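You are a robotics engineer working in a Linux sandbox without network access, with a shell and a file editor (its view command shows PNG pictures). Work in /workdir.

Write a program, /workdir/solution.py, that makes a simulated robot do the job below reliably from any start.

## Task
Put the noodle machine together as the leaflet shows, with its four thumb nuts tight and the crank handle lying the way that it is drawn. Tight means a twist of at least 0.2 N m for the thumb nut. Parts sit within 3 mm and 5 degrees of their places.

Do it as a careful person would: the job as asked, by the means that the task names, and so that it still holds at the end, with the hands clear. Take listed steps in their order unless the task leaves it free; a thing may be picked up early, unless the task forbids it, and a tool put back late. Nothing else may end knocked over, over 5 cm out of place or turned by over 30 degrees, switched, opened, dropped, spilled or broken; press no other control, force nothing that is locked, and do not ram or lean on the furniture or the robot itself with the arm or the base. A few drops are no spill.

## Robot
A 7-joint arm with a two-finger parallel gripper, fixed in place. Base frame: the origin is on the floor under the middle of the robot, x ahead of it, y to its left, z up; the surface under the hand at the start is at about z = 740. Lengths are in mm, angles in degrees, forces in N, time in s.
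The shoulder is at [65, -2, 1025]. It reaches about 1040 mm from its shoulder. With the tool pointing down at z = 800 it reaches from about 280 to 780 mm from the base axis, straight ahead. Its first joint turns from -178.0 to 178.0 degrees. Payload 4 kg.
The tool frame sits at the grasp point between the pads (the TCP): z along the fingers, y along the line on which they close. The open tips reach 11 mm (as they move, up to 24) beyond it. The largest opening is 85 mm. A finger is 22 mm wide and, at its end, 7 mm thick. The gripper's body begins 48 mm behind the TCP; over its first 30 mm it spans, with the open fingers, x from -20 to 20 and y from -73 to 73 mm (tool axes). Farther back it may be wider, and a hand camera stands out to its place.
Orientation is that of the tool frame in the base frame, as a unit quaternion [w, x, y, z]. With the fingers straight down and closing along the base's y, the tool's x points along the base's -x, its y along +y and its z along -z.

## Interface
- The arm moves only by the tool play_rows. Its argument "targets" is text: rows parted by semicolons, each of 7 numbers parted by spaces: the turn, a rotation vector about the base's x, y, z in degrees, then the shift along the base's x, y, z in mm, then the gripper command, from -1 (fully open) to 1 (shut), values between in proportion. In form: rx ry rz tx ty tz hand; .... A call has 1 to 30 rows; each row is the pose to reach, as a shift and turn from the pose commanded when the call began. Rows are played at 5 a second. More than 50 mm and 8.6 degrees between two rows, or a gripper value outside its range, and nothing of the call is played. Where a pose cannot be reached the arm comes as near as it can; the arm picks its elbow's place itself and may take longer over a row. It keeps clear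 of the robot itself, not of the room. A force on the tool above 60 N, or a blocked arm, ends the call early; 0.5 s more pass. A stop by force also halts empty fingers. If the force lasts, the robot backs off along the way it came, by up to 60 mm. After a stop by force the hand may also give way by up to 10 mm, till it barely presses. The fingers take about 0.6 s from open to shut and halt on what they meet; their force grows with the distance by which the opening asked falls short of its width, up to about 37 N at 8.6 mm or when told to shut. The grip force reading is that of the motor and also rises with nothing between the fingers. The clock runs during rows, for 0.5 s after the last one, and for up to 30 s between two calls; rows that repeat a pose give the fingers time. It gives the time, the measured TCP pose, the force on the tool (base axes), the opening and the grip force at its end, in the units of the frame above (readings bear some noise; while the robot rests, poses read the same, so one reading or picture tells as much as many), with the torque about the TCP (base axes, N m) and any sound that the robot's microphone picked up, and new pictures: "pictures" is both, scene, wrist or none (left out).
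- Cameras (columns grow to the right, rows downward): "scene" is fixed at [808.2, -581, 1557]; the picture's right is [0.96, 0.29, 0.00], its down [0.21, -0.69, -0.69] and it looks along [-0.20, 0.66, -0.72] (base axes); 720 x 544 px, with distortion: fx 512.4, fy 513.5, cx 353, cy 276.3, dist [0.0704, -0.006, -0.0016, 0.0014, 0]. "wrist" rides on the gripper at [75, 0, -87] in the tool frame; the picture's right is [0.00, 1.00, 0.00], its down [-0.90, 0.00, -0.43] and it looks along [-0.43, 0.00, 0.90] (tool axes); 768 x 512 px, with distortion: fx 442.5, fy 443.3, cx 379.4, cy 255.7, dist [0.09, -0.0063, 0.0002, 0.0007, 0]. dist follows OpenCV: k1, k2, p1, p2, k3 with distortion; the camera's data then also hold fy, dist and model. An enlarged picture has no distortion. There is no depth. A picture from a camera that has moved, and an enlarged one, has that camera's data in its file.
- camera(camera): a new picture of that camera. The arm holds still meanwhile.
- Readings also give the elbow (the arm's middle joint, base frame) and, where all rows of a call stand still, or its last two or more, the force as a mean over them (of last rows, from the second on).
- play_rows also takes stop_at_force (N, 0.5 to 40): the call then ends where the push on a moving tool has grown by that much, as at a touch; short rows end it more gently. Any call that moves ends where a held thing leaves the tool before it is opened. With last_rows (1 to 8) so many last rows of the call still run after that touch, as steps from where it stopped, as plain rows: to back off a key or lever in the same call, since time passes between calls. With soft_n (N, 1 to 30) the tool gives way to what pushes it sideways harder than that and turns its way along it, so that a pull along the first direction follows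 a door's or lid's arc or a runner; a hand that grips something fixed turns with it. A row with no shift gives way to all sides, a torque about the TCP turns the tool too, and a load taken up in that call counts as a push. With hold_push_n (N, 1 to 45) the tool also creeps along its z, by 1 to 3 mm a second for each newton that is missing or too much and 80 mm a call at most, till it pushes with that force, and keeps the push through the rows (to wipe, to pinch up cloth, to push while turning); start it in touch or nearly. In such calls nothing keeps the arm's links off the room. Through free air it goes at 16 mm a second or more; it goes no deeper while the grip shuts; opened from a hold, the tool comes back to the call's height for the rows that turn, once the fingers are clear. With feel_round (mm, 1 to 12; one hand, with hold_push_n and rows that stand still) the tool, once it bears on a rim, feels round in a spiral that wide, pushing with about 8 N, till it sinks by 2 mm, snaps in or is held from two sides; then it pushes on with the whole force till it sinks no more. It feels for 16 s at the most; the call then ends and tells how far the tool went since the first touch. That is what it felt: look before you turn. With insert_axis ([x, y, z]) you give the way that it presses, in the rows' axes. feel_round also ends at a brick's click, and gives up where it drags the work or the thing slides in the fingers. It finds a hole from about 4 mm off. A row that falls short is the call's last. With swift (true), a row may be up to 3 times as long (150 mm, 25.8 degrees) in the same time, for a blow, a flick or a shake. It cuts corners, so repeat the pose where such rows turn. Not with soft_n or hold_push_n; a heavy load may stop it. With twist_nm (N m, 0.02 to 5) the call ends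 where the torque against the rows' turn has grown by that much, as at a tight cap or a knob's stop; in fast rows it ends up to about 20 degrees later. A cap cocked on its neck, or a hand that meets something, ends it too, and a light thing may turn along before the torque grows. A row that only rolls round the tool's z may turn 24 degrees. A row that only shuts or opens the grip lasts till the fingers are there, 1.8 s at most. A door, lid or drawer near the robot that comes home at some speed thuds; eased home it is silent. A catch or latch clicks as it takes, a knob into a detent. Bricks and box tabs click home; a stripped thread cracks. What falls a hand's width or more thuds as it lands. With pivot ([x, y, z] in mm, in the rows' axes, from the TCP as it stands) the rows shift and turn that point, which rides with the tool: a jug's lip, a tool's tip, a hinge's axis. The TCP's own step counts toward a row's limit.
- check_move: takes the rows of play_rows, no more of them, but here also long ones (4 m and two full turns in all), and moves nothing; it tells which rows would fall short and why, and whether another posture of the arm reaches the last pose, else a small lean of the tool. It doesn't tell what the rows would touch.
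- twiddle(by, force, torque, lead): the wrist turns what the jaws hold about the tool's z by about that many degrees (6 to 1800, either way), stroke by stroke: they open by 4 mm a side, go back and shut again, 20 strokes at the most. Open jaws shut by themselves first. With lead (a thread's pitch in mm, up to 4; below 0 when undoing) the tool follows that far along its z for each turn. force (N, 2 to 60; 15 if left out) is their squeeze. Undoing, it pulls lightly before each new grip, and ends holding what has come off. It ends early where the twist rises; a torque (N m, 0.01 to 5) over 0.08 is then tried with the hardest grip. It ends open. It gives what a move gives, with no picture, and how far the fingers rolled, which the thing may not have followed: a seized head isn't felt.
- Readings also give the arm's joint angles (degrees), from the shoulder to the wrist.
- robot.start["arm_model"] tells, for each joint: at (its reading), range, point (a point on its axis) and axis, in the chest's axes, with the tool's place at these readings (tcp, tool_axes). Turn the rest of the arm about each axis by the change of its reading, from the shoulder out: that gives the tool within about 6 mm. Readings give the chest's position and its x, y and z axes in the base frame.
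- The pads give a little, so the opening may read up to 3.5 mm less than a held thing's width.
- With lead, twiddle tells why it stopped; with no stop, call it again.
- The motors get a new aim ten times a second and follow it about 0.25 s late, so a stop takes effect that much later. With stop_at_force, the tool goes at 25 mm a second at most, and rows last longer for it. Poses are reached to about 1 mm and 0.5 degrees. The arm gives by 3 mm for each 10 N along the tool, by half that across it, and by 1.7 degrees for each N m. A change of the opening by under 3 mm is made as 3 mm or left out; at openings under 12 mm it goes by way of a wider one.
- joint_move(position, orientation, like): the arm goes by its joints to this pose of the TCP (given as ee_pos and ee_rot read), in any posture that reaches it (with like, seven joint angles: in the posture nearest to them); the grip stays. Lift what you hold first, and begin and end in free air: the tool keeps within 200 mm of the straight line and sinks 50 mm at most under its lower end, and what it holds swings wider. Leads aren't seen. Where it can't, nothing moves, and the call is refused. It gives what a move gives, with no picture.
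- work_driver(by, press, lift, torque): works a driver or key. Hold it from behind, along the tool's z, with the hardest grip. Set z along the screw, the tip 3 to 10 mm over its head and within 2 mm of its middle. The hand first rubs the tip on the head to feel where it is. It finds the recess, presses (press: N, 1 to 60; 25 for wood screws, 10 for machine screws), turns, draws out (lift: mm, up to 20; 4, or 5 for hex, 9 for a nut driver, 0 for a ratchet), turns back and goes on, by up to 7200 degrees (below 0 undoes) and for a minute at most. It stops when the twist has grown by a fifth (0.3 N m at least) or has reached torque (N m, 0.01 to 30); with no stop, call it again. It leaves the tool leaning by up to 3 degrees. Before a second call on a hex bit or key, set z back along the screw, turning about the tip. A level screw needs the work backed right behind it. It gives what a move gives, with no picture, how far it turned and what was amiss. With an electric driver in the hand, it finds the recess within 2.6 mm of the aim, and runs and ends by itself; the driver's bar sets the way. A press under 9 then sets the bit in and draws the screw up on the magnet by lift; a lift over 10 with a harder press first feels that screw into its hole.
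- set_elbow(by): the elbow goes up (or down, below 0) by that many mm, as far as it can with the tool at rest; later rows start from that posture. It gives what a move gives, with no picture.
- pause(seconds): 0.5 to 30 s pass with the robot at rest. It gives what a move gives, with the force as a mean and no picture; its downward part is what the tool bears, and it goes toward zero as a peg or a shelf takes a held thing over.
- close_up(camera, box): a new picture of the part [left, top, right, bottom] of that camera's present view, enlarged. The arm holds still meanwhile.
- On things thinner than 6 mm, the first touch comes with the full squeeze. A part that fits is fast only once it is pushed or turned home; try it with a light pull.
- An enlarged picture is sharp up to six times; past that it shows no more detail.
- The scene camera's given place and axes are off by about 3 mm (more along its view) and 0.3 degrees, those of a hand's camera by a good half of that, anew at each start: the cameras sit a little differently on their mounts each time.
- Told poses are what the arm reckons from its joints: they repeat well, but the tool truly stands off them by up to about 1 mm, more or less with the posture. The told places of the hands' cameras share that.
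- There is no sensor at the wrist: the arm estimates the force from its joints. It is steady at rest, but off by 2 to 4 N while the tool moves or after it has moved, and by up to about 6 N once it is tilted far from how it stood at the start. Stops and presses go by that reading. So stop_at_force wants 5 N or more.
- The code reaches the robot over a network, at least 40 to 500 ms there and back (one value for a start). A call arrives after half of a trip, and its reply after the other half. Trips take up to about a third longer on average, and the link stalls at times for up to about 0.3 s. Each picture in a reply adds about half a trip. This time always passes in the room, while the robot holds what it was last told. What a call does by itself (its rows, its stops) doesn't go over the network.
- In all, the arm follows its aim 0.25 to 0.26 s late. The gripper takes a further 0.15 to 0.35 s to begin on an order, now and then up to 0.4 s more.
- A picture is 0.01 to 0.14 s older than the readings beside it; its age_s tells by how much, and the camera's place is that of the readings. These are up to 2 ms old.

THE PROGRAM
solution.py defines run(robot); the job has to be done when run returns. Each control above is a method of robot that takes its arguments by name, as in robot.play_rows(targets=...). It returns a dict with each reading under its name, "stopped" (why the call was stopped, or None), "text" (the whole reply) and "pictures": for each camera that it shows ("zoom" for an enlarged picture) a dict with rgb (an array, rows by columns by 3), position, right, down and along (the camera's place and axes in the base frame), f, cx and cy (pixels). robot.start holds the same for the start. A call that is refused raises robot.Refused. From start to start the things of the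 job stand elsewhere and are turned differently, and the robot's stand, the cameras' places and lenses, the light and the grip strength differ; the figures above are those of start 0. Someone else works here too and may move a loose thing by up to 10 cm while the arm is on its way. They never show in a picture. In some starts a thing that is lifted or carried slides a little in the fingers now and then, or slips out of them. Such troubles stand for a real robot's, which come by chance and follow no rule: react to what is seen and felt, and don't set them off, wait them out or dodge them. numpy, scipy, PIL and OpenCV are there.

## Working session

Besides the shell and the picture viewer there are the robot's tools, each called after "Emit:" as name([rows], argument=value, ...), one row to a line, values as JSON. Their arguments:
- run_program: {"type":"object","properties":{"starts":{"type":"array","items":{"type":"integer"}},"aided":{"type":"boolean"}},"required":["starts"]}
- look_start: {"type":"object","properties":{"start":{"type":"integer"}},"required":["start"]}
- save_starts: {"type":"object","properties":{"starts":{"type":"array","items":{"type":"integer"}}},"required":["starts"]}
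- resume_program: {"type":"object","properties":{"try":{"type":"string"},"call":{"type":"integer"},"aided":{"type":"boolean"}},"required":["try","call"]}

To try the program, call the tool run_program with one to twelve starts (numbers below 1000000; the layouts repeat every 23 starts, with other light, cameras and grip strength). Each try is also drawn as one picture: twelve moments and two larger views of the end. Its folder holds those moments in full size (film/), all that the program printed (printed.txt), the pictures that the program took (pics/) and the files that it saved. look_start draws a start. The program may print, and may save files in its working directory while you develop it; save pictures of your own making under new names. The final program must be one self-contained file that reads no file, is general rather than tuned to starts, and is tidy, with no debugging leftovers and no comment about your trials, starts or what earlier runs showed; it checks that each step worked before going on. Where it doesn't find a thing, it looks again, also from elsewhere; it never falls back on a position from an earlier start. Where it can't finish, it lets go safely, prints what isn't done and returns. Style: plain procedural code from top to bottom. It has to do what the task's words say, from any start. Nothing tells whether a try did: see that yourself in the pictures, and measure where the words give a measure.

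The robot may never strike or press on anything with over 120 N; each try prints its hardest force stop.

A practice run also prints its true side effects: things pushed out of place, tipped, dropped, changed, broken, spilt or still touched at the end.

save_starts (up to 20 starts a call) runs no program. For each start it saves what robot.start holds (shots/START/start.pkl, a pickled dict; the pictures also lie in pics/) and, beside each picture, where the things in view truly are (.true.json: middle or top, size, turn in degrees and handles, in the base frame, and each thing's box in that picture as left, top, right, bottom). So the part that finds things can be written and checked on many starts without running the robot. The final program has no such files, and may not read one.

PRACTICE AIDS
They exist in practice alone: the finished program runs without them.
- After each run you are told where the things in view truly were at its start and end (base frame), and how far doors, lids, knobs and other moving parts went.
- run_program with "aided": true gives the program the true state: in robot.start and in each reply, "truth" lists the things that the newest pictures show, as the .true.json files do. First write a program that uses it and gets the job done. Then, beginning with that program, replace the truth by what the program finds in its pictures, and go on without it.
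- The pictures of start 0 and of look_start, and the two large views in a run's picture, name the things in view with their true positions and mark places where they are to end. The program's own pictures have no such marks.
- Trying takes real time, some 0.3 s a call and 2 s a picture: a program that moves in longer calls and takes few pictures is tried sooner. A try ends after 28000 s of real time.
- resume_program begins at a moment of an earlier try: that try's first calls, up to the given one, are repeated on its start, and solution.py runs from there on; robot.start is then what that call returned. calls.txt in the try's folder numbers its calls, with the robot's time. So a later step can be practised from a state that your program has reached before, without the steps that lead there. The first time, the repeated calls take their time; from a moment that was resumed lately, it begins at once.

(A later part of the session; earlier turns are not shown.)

Emit:
run_program(starts=[1,2,3,4,5,6], aided=true)

```text
start 1: the program crashed; ended at 93 s after 30 calls; force stops 0; side effects: nm catcher is still touched; picture: runs/015_start1/film.png
truly, at the start (base frame, mm): noodle machine frame middle [590.0, 299.0, 806.0], turned -53.0 degrees; bearing block middle [817.0, 228.0, 759.0], turned 165.0 degrees; bearing block middle [620.0, 70.0, 759.0], turned 175.0 degrees; bearing block middle [504.0, 116.0, 759.0], turned -152.0 degrees; bearing block middle [752.0, -94.0, 759.0], turned -119.0 degrees; smooth roller middle [290.0, 354.0, 764.0], turned 48.0 degrees; ribbed roller middle [378.0, 455.0, 762.0], turned -133.0 degrees; clamp bar middle [613.0, -8.0, 745.0], turned 38.0 degrees; smooth roller middle [338.0, 405.0, 764.0], turned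 48.0 degrees; ribbed roller middle [416.0, 496.0, 762.0], turned -133.0 degrees; clamp bar middle [766.0, -148.0, 745.0], turned -46.0 degrees; noodle catcher middle [822.0, -10.0, 758.0], turned -53.0 degrees; finger guard middle [601.0, 617.0, 752.0], turned -148.0 degrees; feed chute middle [897.0, 115.0, 752.0], turned -34.0 degrees; crank handle middle [718.0, 113.0, 749.0], turned 16.0 degrees; thumb nut middle [445.0, 204.0, 747.0], turned -50.0 degrees
truly, at the end (base frame, mm): noodle machine frame middle [590.0, 299.0, 806.0], turned -53.0 degrees; bearing block middle [817.0, 228.0, 759.0], turned 165.0 degrees; bearing block middle [620.0, 70.0, 759.0], turned 175.0 degrees; bearing block middle [504.0, 116.0, 759.0], turned -152.0 degrees; bearing block middle [752.0, -94.0, 759.0], turned -119.0 degrees; smooth roller middle [290.0, 354.0, 764.0], turned 48.0 degrees; ribbed roller middle [378.0, 455.0, 762.0], turned -133.0 degrees; clamp bar middle [613.0, -8.0, 745.0], turned 38.0 degrees; smooth roller middle [338.0, 405.0, 764.0], turned 48.0 degrees; clamp bar middle [766.0, -148.0, 745.0], turned -46.0 degrees; noodle catcher middle [525.0, 271.0, 907.0], turned -52.0 degrees; finger guard middle [601.0, 617.0, 752.0], turned -148.0 degrees; feed chute middle [897.0, 115.0, 752.0], turned -34.0 degrees; crank handle middle [718.0, 113.0, 749.0], turned 16.0 degrees; thumb nut middle [445.0, 204.0, 747.0], turned -50.0 degrees; thumb nut middle [375.0, 232.0, 747.0], turned -141.0 degrees
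Traceback (most recent call last):
  File "solution.py", line 1436, in run
    if not do_step(name, place):
           ~~~~~~~^^^^^^^^^^^^^
  File "solution.py", line 1417, in do_step
    if fit_part(name, place):
       ~~~~~~~~^^^^^^^^^^^^^
  File "solution.py", line 1375, in fit_part
    insert(name, seat, entry, plan['drop'])
    ~~~~~~^^^^^^^^^^^^^^^^^^^^^^^^^^^^^^^^^
  File "solution.py", line 1317, in insert
    line_up(seat, entry)
    ~~~~~~~^^^^^^^^^^^^^
  File "solution.py", line 1277, in line_up
    sight_load(view)
    ~~~~~~~~~~^^^^^^
  File "solution.py", line 1248, in sight_load
    T, score = tries[tries[1][1] > 1.15 * tries[0][1]]
               ~~~~~^^^^^^^^^^^^^^^^^^^^^^^^^^^^^^^^^^
TypeError: list indices must be integers or slices, not numpy.bool

start 2: the program crashed; ended at 88 s after 30 calls; force stops 0; side effects: nm catcher is still touched; picture: runs/015_start2/film.png
truly, at the start (base frame, mm): noodle machine frame middle [523.0, 358.0, 806.0], turned -41.0 degrees; bearing block middle [513.0, 134.0, 759.0], turned -38.0 degrees; bearing block middle [477.0, 174.0, 759.0], turned -138.0 degrees; bearing block middle [599.0, 14.0, 759.0], turned 143.0 degrees; bearing block middle [543.0, 28.0, 759.0], turned 121.0 degrees; smooth roller middle [214.0, 420.0, 764.0], turned 46.0 degrees; ribbed roller middle [305.0, 518.0, 762.0], turned -135.0 degrees; clamp bar middle [670.0, -22.0, 745.0], turned 43.0 degrees; smooth roller middle [263.0, 470.0, 764.0], turned 46.0 degrees; ribbed roller middle [345.0, 557.0, 762.0], turned -135.0 degrees; clamp bar middle [710.0, -82.0, 745.0], turned -47.0 degrees; noodle catcher middle [779.0, 34.0, 758.0], turned -57.0 degrees; finger guard middle [511.0, 628.0, 752.0],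 turned 70.0 degrees; feed chute middle [830.0, 163.0, 752.0], turned -48.0 degrees; crank handle middle [652.0, 137.0, 749.0], turned -48.0 degrees; thumb nut middle [360.0, 279.0, 747.0], turned 157.0 degrees
truly, at the end (base frame, mm): noodle machine frame middle [523.0, 358.0, 806.0], turned -41.0 degrees; bearing block middle [513.0, 134.0, 759.0], turned -38.0 degrees; bearing block middle [477.0, 174.0, 759.0], turned -138.0 degrees; bearing block middle [599.0, 14.0, 759.0], turned 143.0 degrees; bearing block middle [543.0, 28.0, 759.0], turned 121.0 degrees; smooth roller middle [214.0, 420.0, 764.0], turned 46.0 degrees; ribbed roller middle [305.0, 518.0, 762.0], turned -135.0 degrees; clamp bar middle [670.0, -22.0, 745.0], turned 43.0 degrees; smooth roller middle [263.0, 470.0, 764.0], turned 46.0 degrees; ribbed roller middle [345.0, 557.0, 762.0], turned -135.0 degrees; clamp bar middle [710.0, -82.0, 745.0], turned -47.0 degrees; noodle catcher middle [465.0, 318.0, 907.0], turned -41.0 degrees; finger guard middle [511.0, 628.0, 752.0], turned 70.0 degrees; feed chute middle [830.0, 163.0, 752.0], turned -48.0 degrees; crank handle middle [652.0, 137.0, 749.0], turned -48.0 degrees; thumb nut middle [360.0, 279.0, 747.0], turned 157.0 degrees
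Traceback (most recent call last):
  File "solution.py", line 1436, in run
    if not do_step(name, place):
           ~~~~~~~^^^^^^^^^^^^^
  File "solution.py", line 1417, in do_step
    if fit_part(name, place):
       ~~~~~~~~^^^^^^^^^^^^^
  File "solution.py", line 1375, in fit_part
    insert(name, seat, entry, plan['drop'])
    ~~~~~~^^^^^^^^^^^^^^^^^^^^^^^^^^^^^^^^^
  File "solution.py", line 1317, in insert
    line_up(seat, entry)
    ~~~~~~~^^^^^^^^^^^^^
  File "solution.py", line 1277, in line_up
    sight_load(view)
    ~~~~~~~~~~^^^^^^
  File "solution.py", line 1248, in sight_load
    T, score = tries[tries[1][1] > 1.15 * tries[0][1]]
               ~~~~~^^^^^^^^^^^^^^^^^^^^^^^^^^^^^^^^^^
TypeError: list indices must be integers or slices, not numpy.bool

start 3: the program crashed; ended at 87 s after 27 calls; force stops 0; side effects: nm catcher is still touched; picture: runs/015_start3/film.png
truly, at the start (base frame, mm): noodle machine frame middle [393.0, 411.0, 806.0], turned -45.0 degrees; bearing block middle [567.0, 289.0, 759.0], turned -165.0 degrees; bearing block middle [280.0, 256.0, 759.0], turned 29.0 degrees; bearing block middle [547.0, 65.0, 759.0], turned 76.0 degrees; bearing block middle [580.0, 352.0, 759.0], turned -147.0 degrees; smooth roller middle [65.0, 470.0, 764.0], turned 44.0 degrees; ribbed roller middle [160.0, 565.0, 762.0], turned -137.0 degrees; clamp bar middle [410.0, 127.0, 745.0], turned 180.0 degrees; smooth roller middle [116.0, 518.0, 764.0], turned 44.0 degrees; ribbed roller middle [201.0, 603.0, 762.0], turned -137.0 degrees; clamp bar middle [529.0, -16.0, 745.0], turned 41.0 degrees; noodle catcher middle [613.0, 145.0, 758.0], turned -26.0 degrees; finger guard middle [315.0, 763.0, 752.0],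 turned -78.0 degrees; feed chute middle [703.0, 226.0, 752.0], turned -38.0 degrees; crank handle middle [476.0, 229.0, 749.0], turned 118.0 degrees; thumb nut middle [496.0, 619.0, 747.0], turned 110.0 degrees
truly, at the end (base frame, mm): noodle machine frame middle [393.0, 411.0, 806.0], turned -45.0 degrees; bearing block middle [280.0, 256.0, 759.0], turned 29.0 degrees; bearing block middle [547.0, 65.0, 759.0], turned 76.0 degrees; bearing block middle [580.0, 352.0, 759.0], turned -147.0 degrees; smooth roller middle [65.0, 470.0, 764.0], turned 44.0 degrees; ribbed roller middle [160.0, 565.0, 762.0], turned -137.0 degrees; clamp bar middle [410.0, 127.0, 745.0], turned 180.0 degrees; smooth roller middle [116.0, 518.0, 764.0], turned 44.0 degrees; ribbed roller middle [201.0, 603.0, 762.0], turned -137.0 degrees; clamp bar middle [529.0, -16.0, 745.0], turned 41.0 degrees; noodle catcher middle [332.0, 377.0, 908.0], turned -45.0 degrees; finger guard middle [315.0, 763.0, 752.0], turned -78.0 degrees; crank handle middle [476.0, 229.0, 749.0], turned 118.0 degrees; thumb nut middle [496.0, 619.0, 747.0], turned 110.0 degrees; thumb nut middle [328.0, 583.0, 747.0], turned 167.0 degrees; thumb nut middle [259.0, 323.0, 747.0], turned -115.0 degrees
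Traceback (most recent call last):
  File "solution.py", line 1436, in run
    if not do_step(name, place):
           ~~~~~~~^^^^^^^^^^^^^
  File "solution.py", line 1417, in do_step
    if fit_part(name, place):
       ~~~~~~~~^^^^^^^^^^^^^
  File "solution.py", line 1375, in fit_part
    insert(name, seat, entry, plan['drop'])
    ~~~~~~^^^^^^^^^^^^^^^^^^^^^^^^^^^^^^^^^
  File "solution.py", line 1317, in insert
    line_up(seat, entry)
    ~~~~~~~^^^^^^^^^^^^^
  File "solution.py", line 1277, in line_up
    sight_load(view)
    ~~~~~~~~~~^^^^^^
  File "solution.py", line 1248, in sight_load
    T, score = tries[tries[1][1] > 1.15 * tries[0][1]]
               ~~~~~^^^^^^^^^^^^^^^^^^^^^^^^^^^^^^^^^^
TypeError: list indices must be integers or slices, not numpy.bool

start 4: the program crashed; ended at 79 s after 30 calls; force stops 0; side effects: nm catcher is still touched; picture: runs/015_start4/film.png
truly, at the start (base frame, mm): noodle machine frame middle [535.0, 341.0, 806.0], turned -45.0 degrees; bearing block middle [489.0, 117.0, 759.0], turned 117.0 degrees; bearing block middle [656.0, 27.0, 759.0], turned 33.0 degrees; bearing block middle [692.0, -101.0, 759.0], turned -120.0 degrees; bearing block middle [669.0, -35.0, 759.0], turned 108.0 degrees; smooth roller middle [199.0, 460.0, 764.0], turned 34.0 degrees; ribbed roller middle [309.0, 535.0, 762.0], turned -147.0 degrees; clamp bar middle [654.0, 153.0, 745.0], turned -94.0 degrees; smooth roller middle [257.0, 497.0, 764.0], turned 34.0 degrees; ribbed roller middle [356.0, 566.0, 762.0], turned -147.0 degrees; clamp bar middle [922.0, 42.0, 745.0], turned 105.0 degrees; noodle catcher middle [772.0, 96.0, 758.0], turned -45.0 degrees; finger guard middle [587.0, 642.0, 752.0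], turned 140.0 degrees; feed chute middle [834.0, 163.0, 752.0], turned -45.0 degrees; crank handle middle [705.0, 249.0, 749.0], turned -131.0 degrees; thumb nut middle [479.0, 176.0, 747.0], turned -169.0 degrees
truly, at the end (base frame, mm): noodle machine frame middle [535.0, 341.0, 806.0], turned -45.0 degrees; bearing block middle [489.0, 117.0, 759.0], turned 117.0 degrees; bearing block middle [656.0, 27.0, 759.0], turned 33.0 degrees; bearing block middle [692.0, -101.0, 759.0], turned -120.0 degrees; bearing block middle [669.0, -35.0, 759.0], turned 108.0 degrees; smooth roller middle [199.0, 460.0, 764.0], turned 34.0 degrees; ribbed roller middle [309.0, 535.0, 762.0], turned -147.0 degrees; clamp bar middle [654.0, 153.0, 745.0], turned -94.0 degrees; smooth roller middle [257.0, 497.0, 764.0], turned 34.0 degrees; clamp bar middle [922.0, 42.0, 745.0], turned 105.0 degrees; noodle catcher middle [474.0, 305.0, 909.0], turned -45.0 degrees; finger guard middle [587.0, 642.0, 752.0], turned 140.0 degrees; feed chute middle [834.0, 163.0, 752.0], turned -45.0 degrees; crank handle middle [705.0, 249.0, 749.0], turned -131.0 degrees; thumb nut middle [479.0, 176.0, 747.0], turned -169.0 degrees; thumb nut middle [326.0, 368.0, 747.0], turned 70.0 degrees
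Traceback (most recent call last):
  File "solution.py", line 1436, in run
    if not do_step(name, place):
           ~~~~~~~^^^^^^^^^^^^^
  File "solution.py", line 1417, in do_step
    if fit_part(name, place):
       ~~~~~~~~^^^^^^^^^^^^^
  File "solution.py", line 1375, in fit_part
    insert(name, seat, entry, plan['drop'])
    ~~~~~~^^^^^^^^^^^^^^^^^^^^^^^^^^^^^^^^^
  File "solution.py", line 1317, in insert
    line_up(seat, entry)
    ~~~~~~~^^^^^^^^^^^^^
  File "solution.py", line 1277, in line_up
    sight_load(view)
    ~~~~~~~~~~^^^^^^
  File "solution.py", line 1248, in sight_load
    T, score = tries[tries[1][1] > 1.15 * tries[0][1]]
               ~~~~~^^^^^^^^^^^^^^^^^^^^^^^^^^^^^^^^^^
TypeError: list indices must be integers or slices, not numpy.bool

start 5: the program crashed; ended at 84 s after 30 calls; force stops 0; side effects: nm catcher is still touched; picture: runs/015_start5/film.png
truly, at the start (base frame, mm): noodle machine frame middle [535.0, 270.0, 806.0], turned -45.0 degrees; bearing block middle [496.0, 62.0, 759.0], turned -90.0 degrees; bearing block middle [590.0, -88.0, 759.0], turned -26.0 degrees; bearing block middle [436.0, 129.0, 759.0], turned 90.0 degrees; bearing block middle [733.0, 165.0, 759.0], turned 141.0 degrees; smooth roller middle [205.0, 365.0, 764.0], turned 34.0 degrees; ribbed roller middle [315.0, 442.0, 762.0], turned -147.0 degrees; clamp bar middle [669.0, -47.0, 745.0], turned 175.0 degrees; smooth roller middle [263.0, 403.0, 764.0], turned 34.0 degrees; ribbed roller middle [361.0, 473.0, 762.0], turned -147.0 degrees; clamp bar middle [710.0, -155.0, 745.0], turned -76.0 degrees; noodle catcher middle [777.0, -13.0, 758.0], turned -43.0 degrees; finger guard middle [510.0, 612.0, 752.0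], turned -62.0 degrees; feed chute middle [824.0, 92.0, 752.0], turned -43.0 degrees; crank handle middle [640.0, 85.0, 749.0], turned -45.0 degrees; thumb nut middle [363.0, 186.0, 747.0], turned 143.0 degrees
truly, at the end (base frame, mm): noodle machine frame middle [535.0, 270.0, 806.0], turned -45.0 degrees; bearing block middle [496.0, 62.0, 759.0], turned -90.0 degrees; bearing block middle [590.0, -88.0, 759.0], turned -26.0 degrees; bearing block middle [436.0, 129.0, 759.0], turned 90.0 degrees; smooth roller middle [205.0, 365.0, 764.0], turned 34.0 degrees; ribbed roller middle [315.0, 442.0, 762.0], turned -147.0 degrees; clamp bar middle [669.0, -47.0, 745.0], turned 175.0 degrees; smooth roller middle [263.0, 403.0, 764.0], turned 34.0 degrees; ribbed roller middle [361.0, 473.0, 762.0], turned -147.0 degrees; clamp bar middle [710.0, -155.0, 745.0], turned -76.0 degrees; noodle catcher middle [474.0, 234.0, 908.0], turned -45.0 degrees; finger guard middle [510.0, 612.0, 752.0], turned -62.0 degrees; feed chute middle [824.0, 92.0, 752.0], turned -43.0 degrees; crank handle middle [640.0, 85.0, 749.0], turned -45.0 degrees; thumb nut middle [363.0, 186.0, 747.0], turned 143.0 degrees; thumb nut middle [400.0, 161.0, 747.0], turned 47.0 degrees
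Traceback (most recent call last):
  File "solution.py", line 1436, in run
    if not do_step(name, place):
           ~~~~~~~^^^^^^^^^^^^^
  File "solution.py", line 1417, in do_step
    if fit_part(name, place):
       ~~~~~~~~^^^^^^^^^^^^^
  File "solution.py", line 1375, in fit_part
    insert(name, seat, entry, plan['drop'])
    ~~~~~~^^^^^^^^^^^^^^^^^^^^^^^^^^^^^^^^^
  File "solution.py", line 1317, in insert
    line_up(seat, entry)
    ~~~~~~~^^^^^^^^^^^^^
  File "solution.py", line 1277, in line_up
    sight_load(view)
    ~~~~~~~~~~^^^^^^
  File "solution.py", line 1248, in sight_load
    T, score = tries[tries[1][1] > 1.15 * tries[0][1]]
               ~~~~~^^^^^^^^^^^^^^^^^^^^^^^^^^^^^^^^^^
TypeError: list indices must be integers or slices, not numpy.bool

start 6: the program crashed; ended at 80 s after 30 calls; force stops 0; side effects: nm catcher is still touched; picture: runs/015_start6/film.png
truly, at the start (base frame, mm): noodle machine frame middle [551.0, 278.0, 806.0], turned -46.0 degrees; bearing block middle [395.0, 183.0, 759.0], turned -107.0 degrees; bearing block middle [486.0, 68.0, 759.0], turned -94.0 degrees; bearing block middle [733.0, 235.0, 759.0], turned -80.0 degrees; bearing block middle [706.0, -192.0, 759.0], turned 99.0 degrees; smooth roller middle [206.0, 388.0, 764.0], turned 37.0 degrees; ribbed roller middle [312.0, 471.0, 762.0], turned -144.0 degrees; clamp bar middle [552.0, 28.0, 745.0], turned -136.0 degrees; smooth roller middle [263.0, 430.0, 764.0], turned 37.0 degrees; ribbed roller middle [357.0, 504.0, 762.0], turned -144.0 degrees; clamp bar middle [711.0, -130.0, 745.0], turned -133.0 degrees; noodle catcher middle [778.0, -16.0, 758.0], turned -43.0 degrees; finger guard middle [506.0, 625.0, 752.0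], turned 10.0 degrees; feed chute middle [923.0, -3.0, 752.0], turned 122.0 degrees; crank handle middle [700.0, 125.0, 749.0], turned -44.0 degrees; thumb nut middle [498.0, 448.0, 747.0], turned 126.0 degrees
truly, at the end (base frame, mm): noodle machine frame middle [551.0, 278.0, 806.0], turned -46.0 degrees; bearing block middle [395.0, 183.0, 759.0], turned -107.0 degrees; bearing block middle [486.0, 68.0, 759.0], turned -94.0 degrees; bearing block middle [733.0, 235.0, 759.0], turned -80.0 degrees; bearing block middle [706.0, -192.0, 759.0], turned 99.0 degrees; smooth roller middle [206.0, 388.0, 764.0], turned 37.0 degrees; ribbed roller middle [312.0, 471.0, 762.0], turned -144.0 degrees; clamp bar middle [552.0, 28.0, 745.0], turned -136.0 degrees; smooth roller middle [263.0, 430.0, 764.0], turned 37.0 degrees; ribbed roller middle [357.0, 504.0, 762.0], turned -144.0 degrees; clamp bar middle [711.0, -130.0, 745.0], turned -133.0 degrees; noodle catcher middle [489.0, 244.0, 908.0], turned -46.0 degrees; finger guard middle [506.0, 625.0, 752.0], turned 10.0 degrees; feed chute middle [923.0, -3.0, 752.0], turned 122.0 degrees; crank handle middle [700.0, 125.0, 749.0], turned -44.0 degrees; thumb nut middle [449.0, 135.0, 747.0], turned -154.0 degrees
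Traceback (most recent call last):
  File "solution.py", line 1436, in run
    if not do_step(name, place):
           ~~~~~~~^^^^^^^^^^^^^
  File "solution.py", line 1417, in do_step
    if fit_part(name, place):
       ~~~~~~~~^^^^^^^^^^^^^
  File "solution.py", line 1375, in fit_part
    insert(name, seat, entry, plan['drop'])
    ~~~~~~^^^^^^^^^^^^^^^^^^^^^^^^^^^^^^^^^
  File "solution.py", line 1317, in insert
    line_up(seat, entry)
    ~~~~~~~^^^^^^^^^^^^^
  File "solution.py", line 1277, in line_up
    sight_load(view)
    ~~~~~~~~~~^^^^^^
  File "solution.py", line 1248, in sight_load
    T, score = tries[tries[1][1] > 1.15 * tries[0][1]]
               ~~~~~^^^^^^^^^^^^^^^^^^^^^^^^^^^^^^^^^^
TypeError: list indices must be integers or slices, not numpy.bool
```

```bash
cd /workdir; sed -i 's/T, score = tries\[tries\[1\]\[1\] > 1.15 \* tries\[0\]\[1\]\]/T, score = tries[1] if tries[1][1] > 1.15 * tries[0][1] else tries[0]/' src/g_handle.py; for s in 1 2 3 4 5 6; do echo == $s; grep -vE "look|travel" runs/015_start$s/log.txt | sed 's/np.float64//g' | cut -c1-210; done
```

```text
== 1
  find frame [(587, 319, -53, 0.45), (569, 343, -52, 0.17), (603, 298, -53, 0.16), (550, 368, -52, 0.14), (592, 279, 128, 0.14)]
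leaflet [839. 275. 740.] -47 [0.88 0.14 0.25 0.24 0.19 0.23 0.87 0.26 0.21 0.26 0.22 0.24]
calibration 7 [-0.79 -0.42  0.53  0.05  0.15  0.07  0.61  0.88 -0.76  0.01 -0.    0.04] 1.61
  find cradle [(350, 425, -43, 0.49), (358, 433, 137, 0.41), (367, 443, 137, 0.34), (341, 415, -43, 0.31), (321, 393, 137, 0.26)]
  roller smooth roller [((0.3), 0.4), ((0.1), 0.29)]
  roller smooth roller [((0.1), 0.38), ((0.1), 0.28)]
  roller ribbed roller [((-0.1), 0.25), ((-0.1), 0.25)]
  roller ribbed roller [((-0.0), 0.26), ((-0.0), 0.26)]
  find catcher [(822, -10, -53, 0.57), (816, -44, -143, 0.17), (876, 89, 56, 0.16), (887, 133, 147, 0.15), (871, 121, -34, 0.12)]
  find finger guard [(601, 617, 32, 0.65), (612, 624, 32, 0.39), (637, 640, 32, 0.35), (667, 759, 135, 0.23), (602, 763, 135, 0.18)]
  find feed chute [(897, 114, 146, 0.52), (918, 100, 146, 0.34), (874, 129, 146, 0.28), (699, -115, 135, 0.15)]
  find crank handle [(687, 138, 15, 0.43)]
  find clamp bar [(765, -149, 134, 0.65), (613, -8, 38, 0.6), (751, -163, 134, 0.43), (746, -222, 46, 0.32), (834, 152, 147, 0.29), (748, 87, 105, 0.24), (738, 84, 104, 0.22)]
  find bearing block [(817, 228, 165, 0.56), (619, 70, 175, 0.54), (504, 116, 27, 0.51), (751, -95, 61, 0.5), (736, -87, 64, 0.18), (772, -109, 50, 0.17), (928, -208, 43, 0.16), (1029, -319, 51, 0.15), (1020, -
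  find thumb nut [(685, -85, 0, 0.57), (375, 231, 0, 0.55), (445, 204, 0, 0.51), (452, 137, 0, 0.5), (937, -219, 0, 0.33), (1022, -313, 0, 0.24), (1055, -133, 0, 0.23), (1062, -119, 0, 0.23), (1008, -326, 0, 0.
STEP catcher (0, -79.5, 14) staging False cost 0.3 lean 16 drop 0 opening 24 width 4.8 [822. -10. 740.] t=47
  rival [-0.1 -0.  -0.   0.   0.   0.1] 0.72
  sight catcher [-0.1 -0.  -0.1 -0.   0.   0.1] 0.72
  down False [ 0.4 -0.5 -0.   0.2 -0.3 -0.2]
  closed 5.3 27.0 [ 0.3 -0.6 -0.6 -0.  -0.3  0.3] [-0.9, 0.7, 1.1]
  lifted 4.9 [-0.4, 1.1, -0.4] None
== 2
  find frame [(520, 377, -42, 0.31), (509, 387, -41, 0.17), (534, 339, 139, 0.15), (539, 359, -42, 0.13), (474, 415, -39, 0.12)]
leaflet [819. 299. 740.] -47 [0.98 0.24 0.22 0.12 0.18 0.16 0.22 0.14 0.18 0.18 0.14 0.14]
calibration 7 [-1.7   0.85 -3.53 -0.19 -0.15 -0.01 -2.54 -1.23 -0.09 -0.01 -0.    0.58] 1.28
  find cradle [(276, 488, -45, 0.51), (293, 505, 135, 0.35), (267, 479, -45, 0.34), (244, 455, 135, 0.28), (314, 526, -45, 0.25)]
  roller smooth roller [((-0.1), 0.38), ((-0.1), 0.25)]
  roller smooth roller [((-0.1), 0.4), ((0.2), 0.29)]
  roller ribbed roller [((-0.2), 0.23), ((-0.2), 0.23)]
  roller ribbed roller [((-0.1), 0.24), ((-0.1), 0.24)]
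  find catcher [(779, 34, -57, 0.48), (601, -155, -135, 0.21), (849, 155, 131, 0.19), (464, 825, 45, 0.09), (499, 825, -45, 0.08)]
  find finger guard [(511, 627, 70, 0.64), (506, 612, 70, 0.37), (1057, -84, 112, 0.24), (1041, -78, 60, 0.22), (135, 435, 136, 0.18)]
  find feed chute [(830, 163, 132, 0.53), (848, 144, 132, 0.33), (810, 186, 132, 0.27), (803, 194, 132, 0.21), (637, -51, 134, 0.18)]
  find crank handle [(660, 176, -48, 0.48), (672, -118, 134, 0.24)]
  find clamp bar [(709, -82, 133, 0.65), (670, -22, 43, 0.65), (1004, -93, 107, 0.25), (1030, -39, 18, 0.24)]
  find bearing block [(599, 14, 143, 0.55), (543, 28, 121, 0.55), (476, 174, 42, 0.53), (513, 134, 142, 0.49), (1043, -80, 61, 0.24), (1050, -58, 59, 0.22), (1030, -95, 52, 0.18), (860, -137, 18, 0.17), (1002, 
  find thumb nut [(708, 307, 0, 0.63), (298, 314, 0, 0.6), (360, 278, 0, 0.52), (409, 245, 0, 0.52), (864, -149, 0, 0.34), (1060, -90, 0, 0.26), (1061, -134, 0, 0.23), (995, -224, 0, 0.22), (1050, -32, 0, 0.21)
STEP catcher (0, -79.5, 14) staging False cost 0.0 lean 0 drop 0 opening 24 width 4.8 [779.  34. 740.] t=44
  rival [ 0.1  0.  -0.4 -0.  -0.  -0.2] 0.6
  sight catcher [ 0.1  0.1 -0.5 -0.  -0.  -0.2] 0.61
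  down False [-0.3 -0.2  0.1 -0.2  0.1 -0.1]
  closed 4.7 36.5 [ 0.2  0.4 -0.5  0.2  0.3  0.4] [1.1, -1.1, 1.8]
  lifted 4.7 [1.4, 0.0, -0.3] None
== 3
  find frame [(389, 433, -45, 0.39), (407, 415, -45, 0.13), (375, 407, 45, 0.13), (398, 392, 135, 0.12), (353, 467, -45, 0.11)]
leaflet [664. 350. 740.] -45 [0.84 0.15 0.19 0.18 0.17 0.14 0.84 0.21 0.16 0.16 0.11 0.17]
calibration 7 [-0.46  0.58  0.59  0.02  0.18  0.06  0.67 -0.16 -0.37  0.    0.03 -0.13] 1.35
  find cradle [(131, 537, -47, 0.45), (139, 544, 133, 0.38), (148, 553, 133, 0.29), (132, 552, 133, 0.27), (97, 506, 133, 0.25)]
  roller smooth roller [((-0.2), 0.4), ((-0.3), 0.32)]
  roller smooth roller [((-0.1), 0.37), ((-0.1), 0.29)]
  roller ribbed roller [((-0.5), 0.18), ((-0.5), 0.18)]
  roller ribbed roller [((-0.4), 0.17), ((-0.4), 0.17)]
  find catcher [(613, 145, -26, 0.52), (582, 137, 64, 0.23), (602, 178, 64, 0.2), (722, 227, 142, 0.18), (694, 245, 141, 0.18)]
  find finger guard [(316, 763, 102, 0.6), (314, 776, 102, 0.41), (320, 747, 102, 0.41), (307, 809, 102, 0.31), (302, 833, 101, 0.29)]
  find feed chute [(703, 226, 142, 0.47), (722, 212, 142, 0.32), (680, 245, 142, 0.28), (740, 197, 142, 0.26)]
  find crank handle [(458, 194, 118, 0.43), (505, 250, -69, 0.2)]
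  find clamp bar [(529, -16, 41, 0.64), (410, 128, 0, 0.62), (864, -22, 108, 0.26), (945, 19, 125, 0.25)]
  find bearing block [(547, 65, 77, 0.54), (567, 289, 15, 0.47), (580, 353, 33, 0.47), (280, 256, 29, 0.46), (888, 31, 27, 0.21), (918, 58, 81, 0.16), (918, 15, 93, 0.15), (889, 17, 124, 0.15), (911, 50, 169, 0
  find thumb nut [(359, 197, 0, 0.5), (497, 620, 0, 0.49), (259, 324, 0, 0.42), (328, 583, 1, 0.41), (909, 40, 0, 0.25), (848, 24, 0, 0.24), (918, 60, 0, 0.22), (907, -3, 0, 0.2), (854, 30, 0, 0.18), (909, 58, 
STEP catcher (0, -79.5, 14) staging False cost 0.0 lean 0 drop 0 opening 24 width 4.8 [613. 145. 740.] t=44
  rival [ 0.3 -0.6 -0.2 -0.  -0.   0. ] 0.59
  sight catcher [ 0.2 -0.6 -0.3 -0.  -0.   0. ] 0.59
  down False [-0.1  0.  -0.1  0.  -0.   0. ]
  closed 4.8 25.9 [-0.1 -0.1 -0.4  0.  -0.   0. ] [1.2, 0.3, 0.3]
  lifted 4.8 [0.3, 0.4, -1.9] None
== 4
  find frame [(531, 360, -45, 0.39), (550, 341, -45, 0.16), (515, 337, 45, 0.14), (542, 321, 135, 0.13), (489, 401, -44, 0.11)]
leaflet [765. 329. 740.] -49 [0.85 0.16 0.25 0.14 0.24 0.14 0.85 0.17 0.18 0.19 0.24 0.16]
calibration 7 [ 0.58 -0.28 -1.79 -0.19 -0.06 -0.08 -0.01 -0.5   0.65 -0.03 -0.   -0.07] 1.49
  find cradle [(275, 512, -57, 0.46), (284, 518, 123, 0.4), (295, 525, 123, 0.31), (228, 482, 123, 0.28), (280, 504, -57, 0.27)]
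  roller smooth roller [((-0.0), 0.36), ((0.0), 0.29)]
  roller smooth roller [((-0.0), 0.36), ((-0.1), 0.28)]
  roller ribbed roller [((-0.4), 0.19), ((-0.4), 0.19)]
  roller ribbed roller [((-0.3), 0.2), ((-0.3), 0.2)]
  find catcher [(772, 95, -44, 0.51), (832, 153, 135, 0.3), (841, 144, 135, 0.29), (811, 174, 135, 0.22), (823, 187, 134, 0.21)]
  find finger guard [(587, 640, 140, 0.57), (574, 651, 140, 0.38), (632, 602, 140, 0.28), (1058, -89, 39, 0.25), (1040, -78, 63, 0.21)]
  find feed chute [(834, 162, 135, 0.48), (854, 142, 135, 0.33), (570, -77, 135, 0.26)]
  find crank handle [(744, 244, -131, 0.41), (805, 225, -44, 0.19)]
  find clamp bar [(654, 152, 86, 0.62), (923, 41, 105, 0.52), (868, 187, 45, 0.3), (1031, -40, 17, 0.24), (1040, -130, 156, 0.23)]
  find bearing block [(489, 116, 117, 0.55), (692, -102, 59, 0.49), (655, 26, 33, 0.48), (669, -36, 109, 0.43), (998, -278, 37, 0.26), (1045, -80, 61, 0.21), (1054, -58, 71, 0.2), (978, -238, 27, 0.2), (1033, -
  find thumb nut [(479, 175, 0, 0.53), (557, 121, 0, 0.52), (419, 202, 0, 0.47), (326, 367, 1, 0.43), (864, -147, 0, 0.35), (954, -242, 0, 0.23), (994, -277, 0, 0.21), (996, -226, 0, 0.19), (1041, -77, 0, 0.12)
STEP catcher (0, -79.5, 14) staging False cost 0.0 lean 0 drop 0 opening 24 width 4.8 [772.  95. 740.] t=39
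  rival [-0.9  0.2 -0.5 -0.  -0.  -0.1] 0.6
  sight catcher [-0.9  0.2 -0.5 -0.  -0.  -0.1] 0.61
  down False [ 0.6 -0.2  0.7 -0.2 -0.3 -0.2]
  closed 4.8 39.7 [ 0.3  1.   0.9  0.3 -0.1  0.1] [1.7, 1.8, 0.0]
  lifted 4.8 [1.5, 1.7, -0.6] None
== 5
  find frame [(531, 292, -45, 0.38), (512, 311, -44, 0.16), (541, 253, 135, 0.14), (517, 267, 45, 0.13), (487, 335, -44, 0.12)]
leaflet [820. 238. 740.] -46 [0.92 0.16 0.19 0.26 0.14 0.17 0.92 0.17 0.13 0.15 0.21 0.06]
calibration 7 [-0.    0.31 -1.53 -0.18  0.09 -0.12  0.11 -1.06  0.22  0.   -0.01 -0.1 ] 0.95
  find cradle [(281, 420, -56, 0.52), (290, 426, 124, 0.43), (270, 413, -57, 0.34), (300, 433, 123, 0.33), (247, 398, 124, 0.29)]
  roller smooth roller [((0.3), 0.42), ((0.2), 0.31)]
  roller smooth roller [((0.2), 0.41), ((0.0), 0.3)]
  roller ribbed roller [((-0.1), 0.27), ((-0.1), 0.27)]
  roller ribbed roller [((-0.0), 0.25), ((-0.0), 0.25)]
  find catcher [(778, -12, -43, 0.51), (805, 100, -43, 0.15), (821, 82, -44, 0.14), (468, 758, 45, 0.1), (502, 758, -46, 0.08)]
  find finger guard [(511, 613, 118, 0.67), (504, 625, 118, 0.48), (477, 677, 118, 0.38), (601, 755, 135, 0.29), (1057, -157, 40, 0.25)]
  find feed chute [(825, 93, 137, 0.54), (847, 73, 137, 0.36), (803, 114, 137, 0.3)]
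  find crank handle [(647, 125, -45, 0.49), (270, -148, 144, 0.25)]
  find clamp bar [(711, -154, 104, 0.7), (669, -45, 175, 0.65), (769, 142, 137, 0.27), (1005, -162, 107, 0.25)]
  find bearing block [(734, 166, 141, 0.58), (437, 130, 90, 0.53), (590, -86, 154, 0.5), (496, 63, 90, 0.5), (1051, -128, 60, 0.26), (1045, -149, 61, 0.25), (977, -303, 27, 0.24), (1033, -167, 54, 0.22), (1006,
  find thumb nut [(724, 228, 0, 0.59), (364, 188, 0, 0.51), (573, 14, 0, 0.46), (401, 162, 0, 0.46), (865, -218, 0, 0.34), (1063, -161, 0, 0.29), (1051, -101, 0, 0.24), (955, -310, 0, 0.23), (149, 612, 0, 0.2),
STEP catcher (0, -79.5, 14) staging False cost 0.1 lean 0 drop 0 opening 24 width 4.8 [778. -12. 740.] t=42
  rival [ 0.2 -1.1 -0.2 -0.   0.  -0.1] 0.58
  sight catcher [ 0.2 -1.1 -0.5 -0.  -0.  -0.1] 0.62
  down False [-0.2  0.1  0.3  0.1  0.  -0.4]
  closed 4.8 39.4 [ 0.1 -0.   0.6 -0.2 -0.2  0.1] [0.5, 0.8, 0.1]
  lifted 4.8 [0.7, 1.1, -2.1] None
== 6
  find frame [(547, 299, -46, 0.46), (566, 280, -46, 0.18), (554, 260, 134, 0.15), (510, 338, -46, 0.15), (532, 275, 44, 0.15)]
leaflet [849. 190. 740.] -46 [0.84 0.21 0.18 0.19 0.18 0.16 0.84 0.15 0.19 0.17 0.17 0.17]
calibration 7 [-0.28 -0.33  3.03 -0.08  0.07 -0.01  0.11  0.04 -1.39  0.04 -0.01 -0.02] 1.13
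  find cradle [(279, 447, -53, 0.53), (268, 439, -53, 0.38), (298, 461, 126, 0.35), (242, 419, 126, 0.29), (307, 468, -54, 0.27)]
  roller smooth roller [((-0.1), 0.38), ((0.0), 0.29)]
  roller smooth roller [((-0.2), 0.38), ((-0.3), 0.3)]
  roller ribbed roller [((-0.3), 0.25), ((-0.3), 0.25)]
  roller ribbed roller [((-0.4), 0.22), ((-0.4), 0.22)]
  find catcher [(778, -17, -43, 0.52), (664, -290, 45, 0.2), (923, 13, 122, 0.19), (469, 756, 45, 0.1), (505, 754, -46, 0.08)]
  find finger guard [(506, 626, 10, 0.69), (522, 629, 10, 0.45), (726, -286, 135, 0.32), (719, -279, 135, 0.31), (625, 732, 135, 0.28)]
  find feed chute [(924, -3, 122, 0.52), (940, -28, 122, 0.41), (615, -191, 135, 0.31), (910, 19, 122, 0.29), (693, -269, 135, 0.28)]
  find crank handle [(707, 164, -44, 0.46), (703, -10, 138, 0.25)]
  find clamp bar [(552, 28, 45, 0.63), (711, -130, 46, 0.58), (1005, -165, 108, 0.24), (422, 783, 136, 0.23), (431, 793, 136, 0.21)]
  find bearing block [(733, 235, 99, 0.54), (706, -192, 99, 0.54), (486, 68, 86, 0.5), (395, 183, 73, 0.49), (1000, -350, 34, 0.26), (1045, -153, 71, 0.25), (979, -310, 28, 0.21), (1035, -172, 53, 0.2), (858, -
  find thumb nut [(315, 228, 0, 0.58), (420, 94, 0, 0.51), (449, 135, 0, 0.51), (498, 449, 0, 0.48), (865, -219, 0, 0.37), (955, -314, 0, 0.25), (1052, -105, 0, 0.24), (995, -349, 0, 0.23), (1050, -89, 0, 0.21)
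STEP catcher (0, -79.5, 14) staging False cost 0.1 lean 0 drop 0 opening 24 width 4.8 [778. -17. 740.] t=40
  rival [-0.4 -0.2  0.1  0.   0.   0.1] 0.68
  sight catcher [-0.5 -0.1 -0.1  0.  -0.   0.1] 0.69
  down False [-0.1  0.1 -0.4 -0.1  0.1  0. ]
  closed 4.8 24.5 [-0.  -0.2  0.4 -0.2  0.2  0. ] [-0.8, 0.0, -1.2]
  lifted 4.8 [0.2, 1.2, -1.9] None
```

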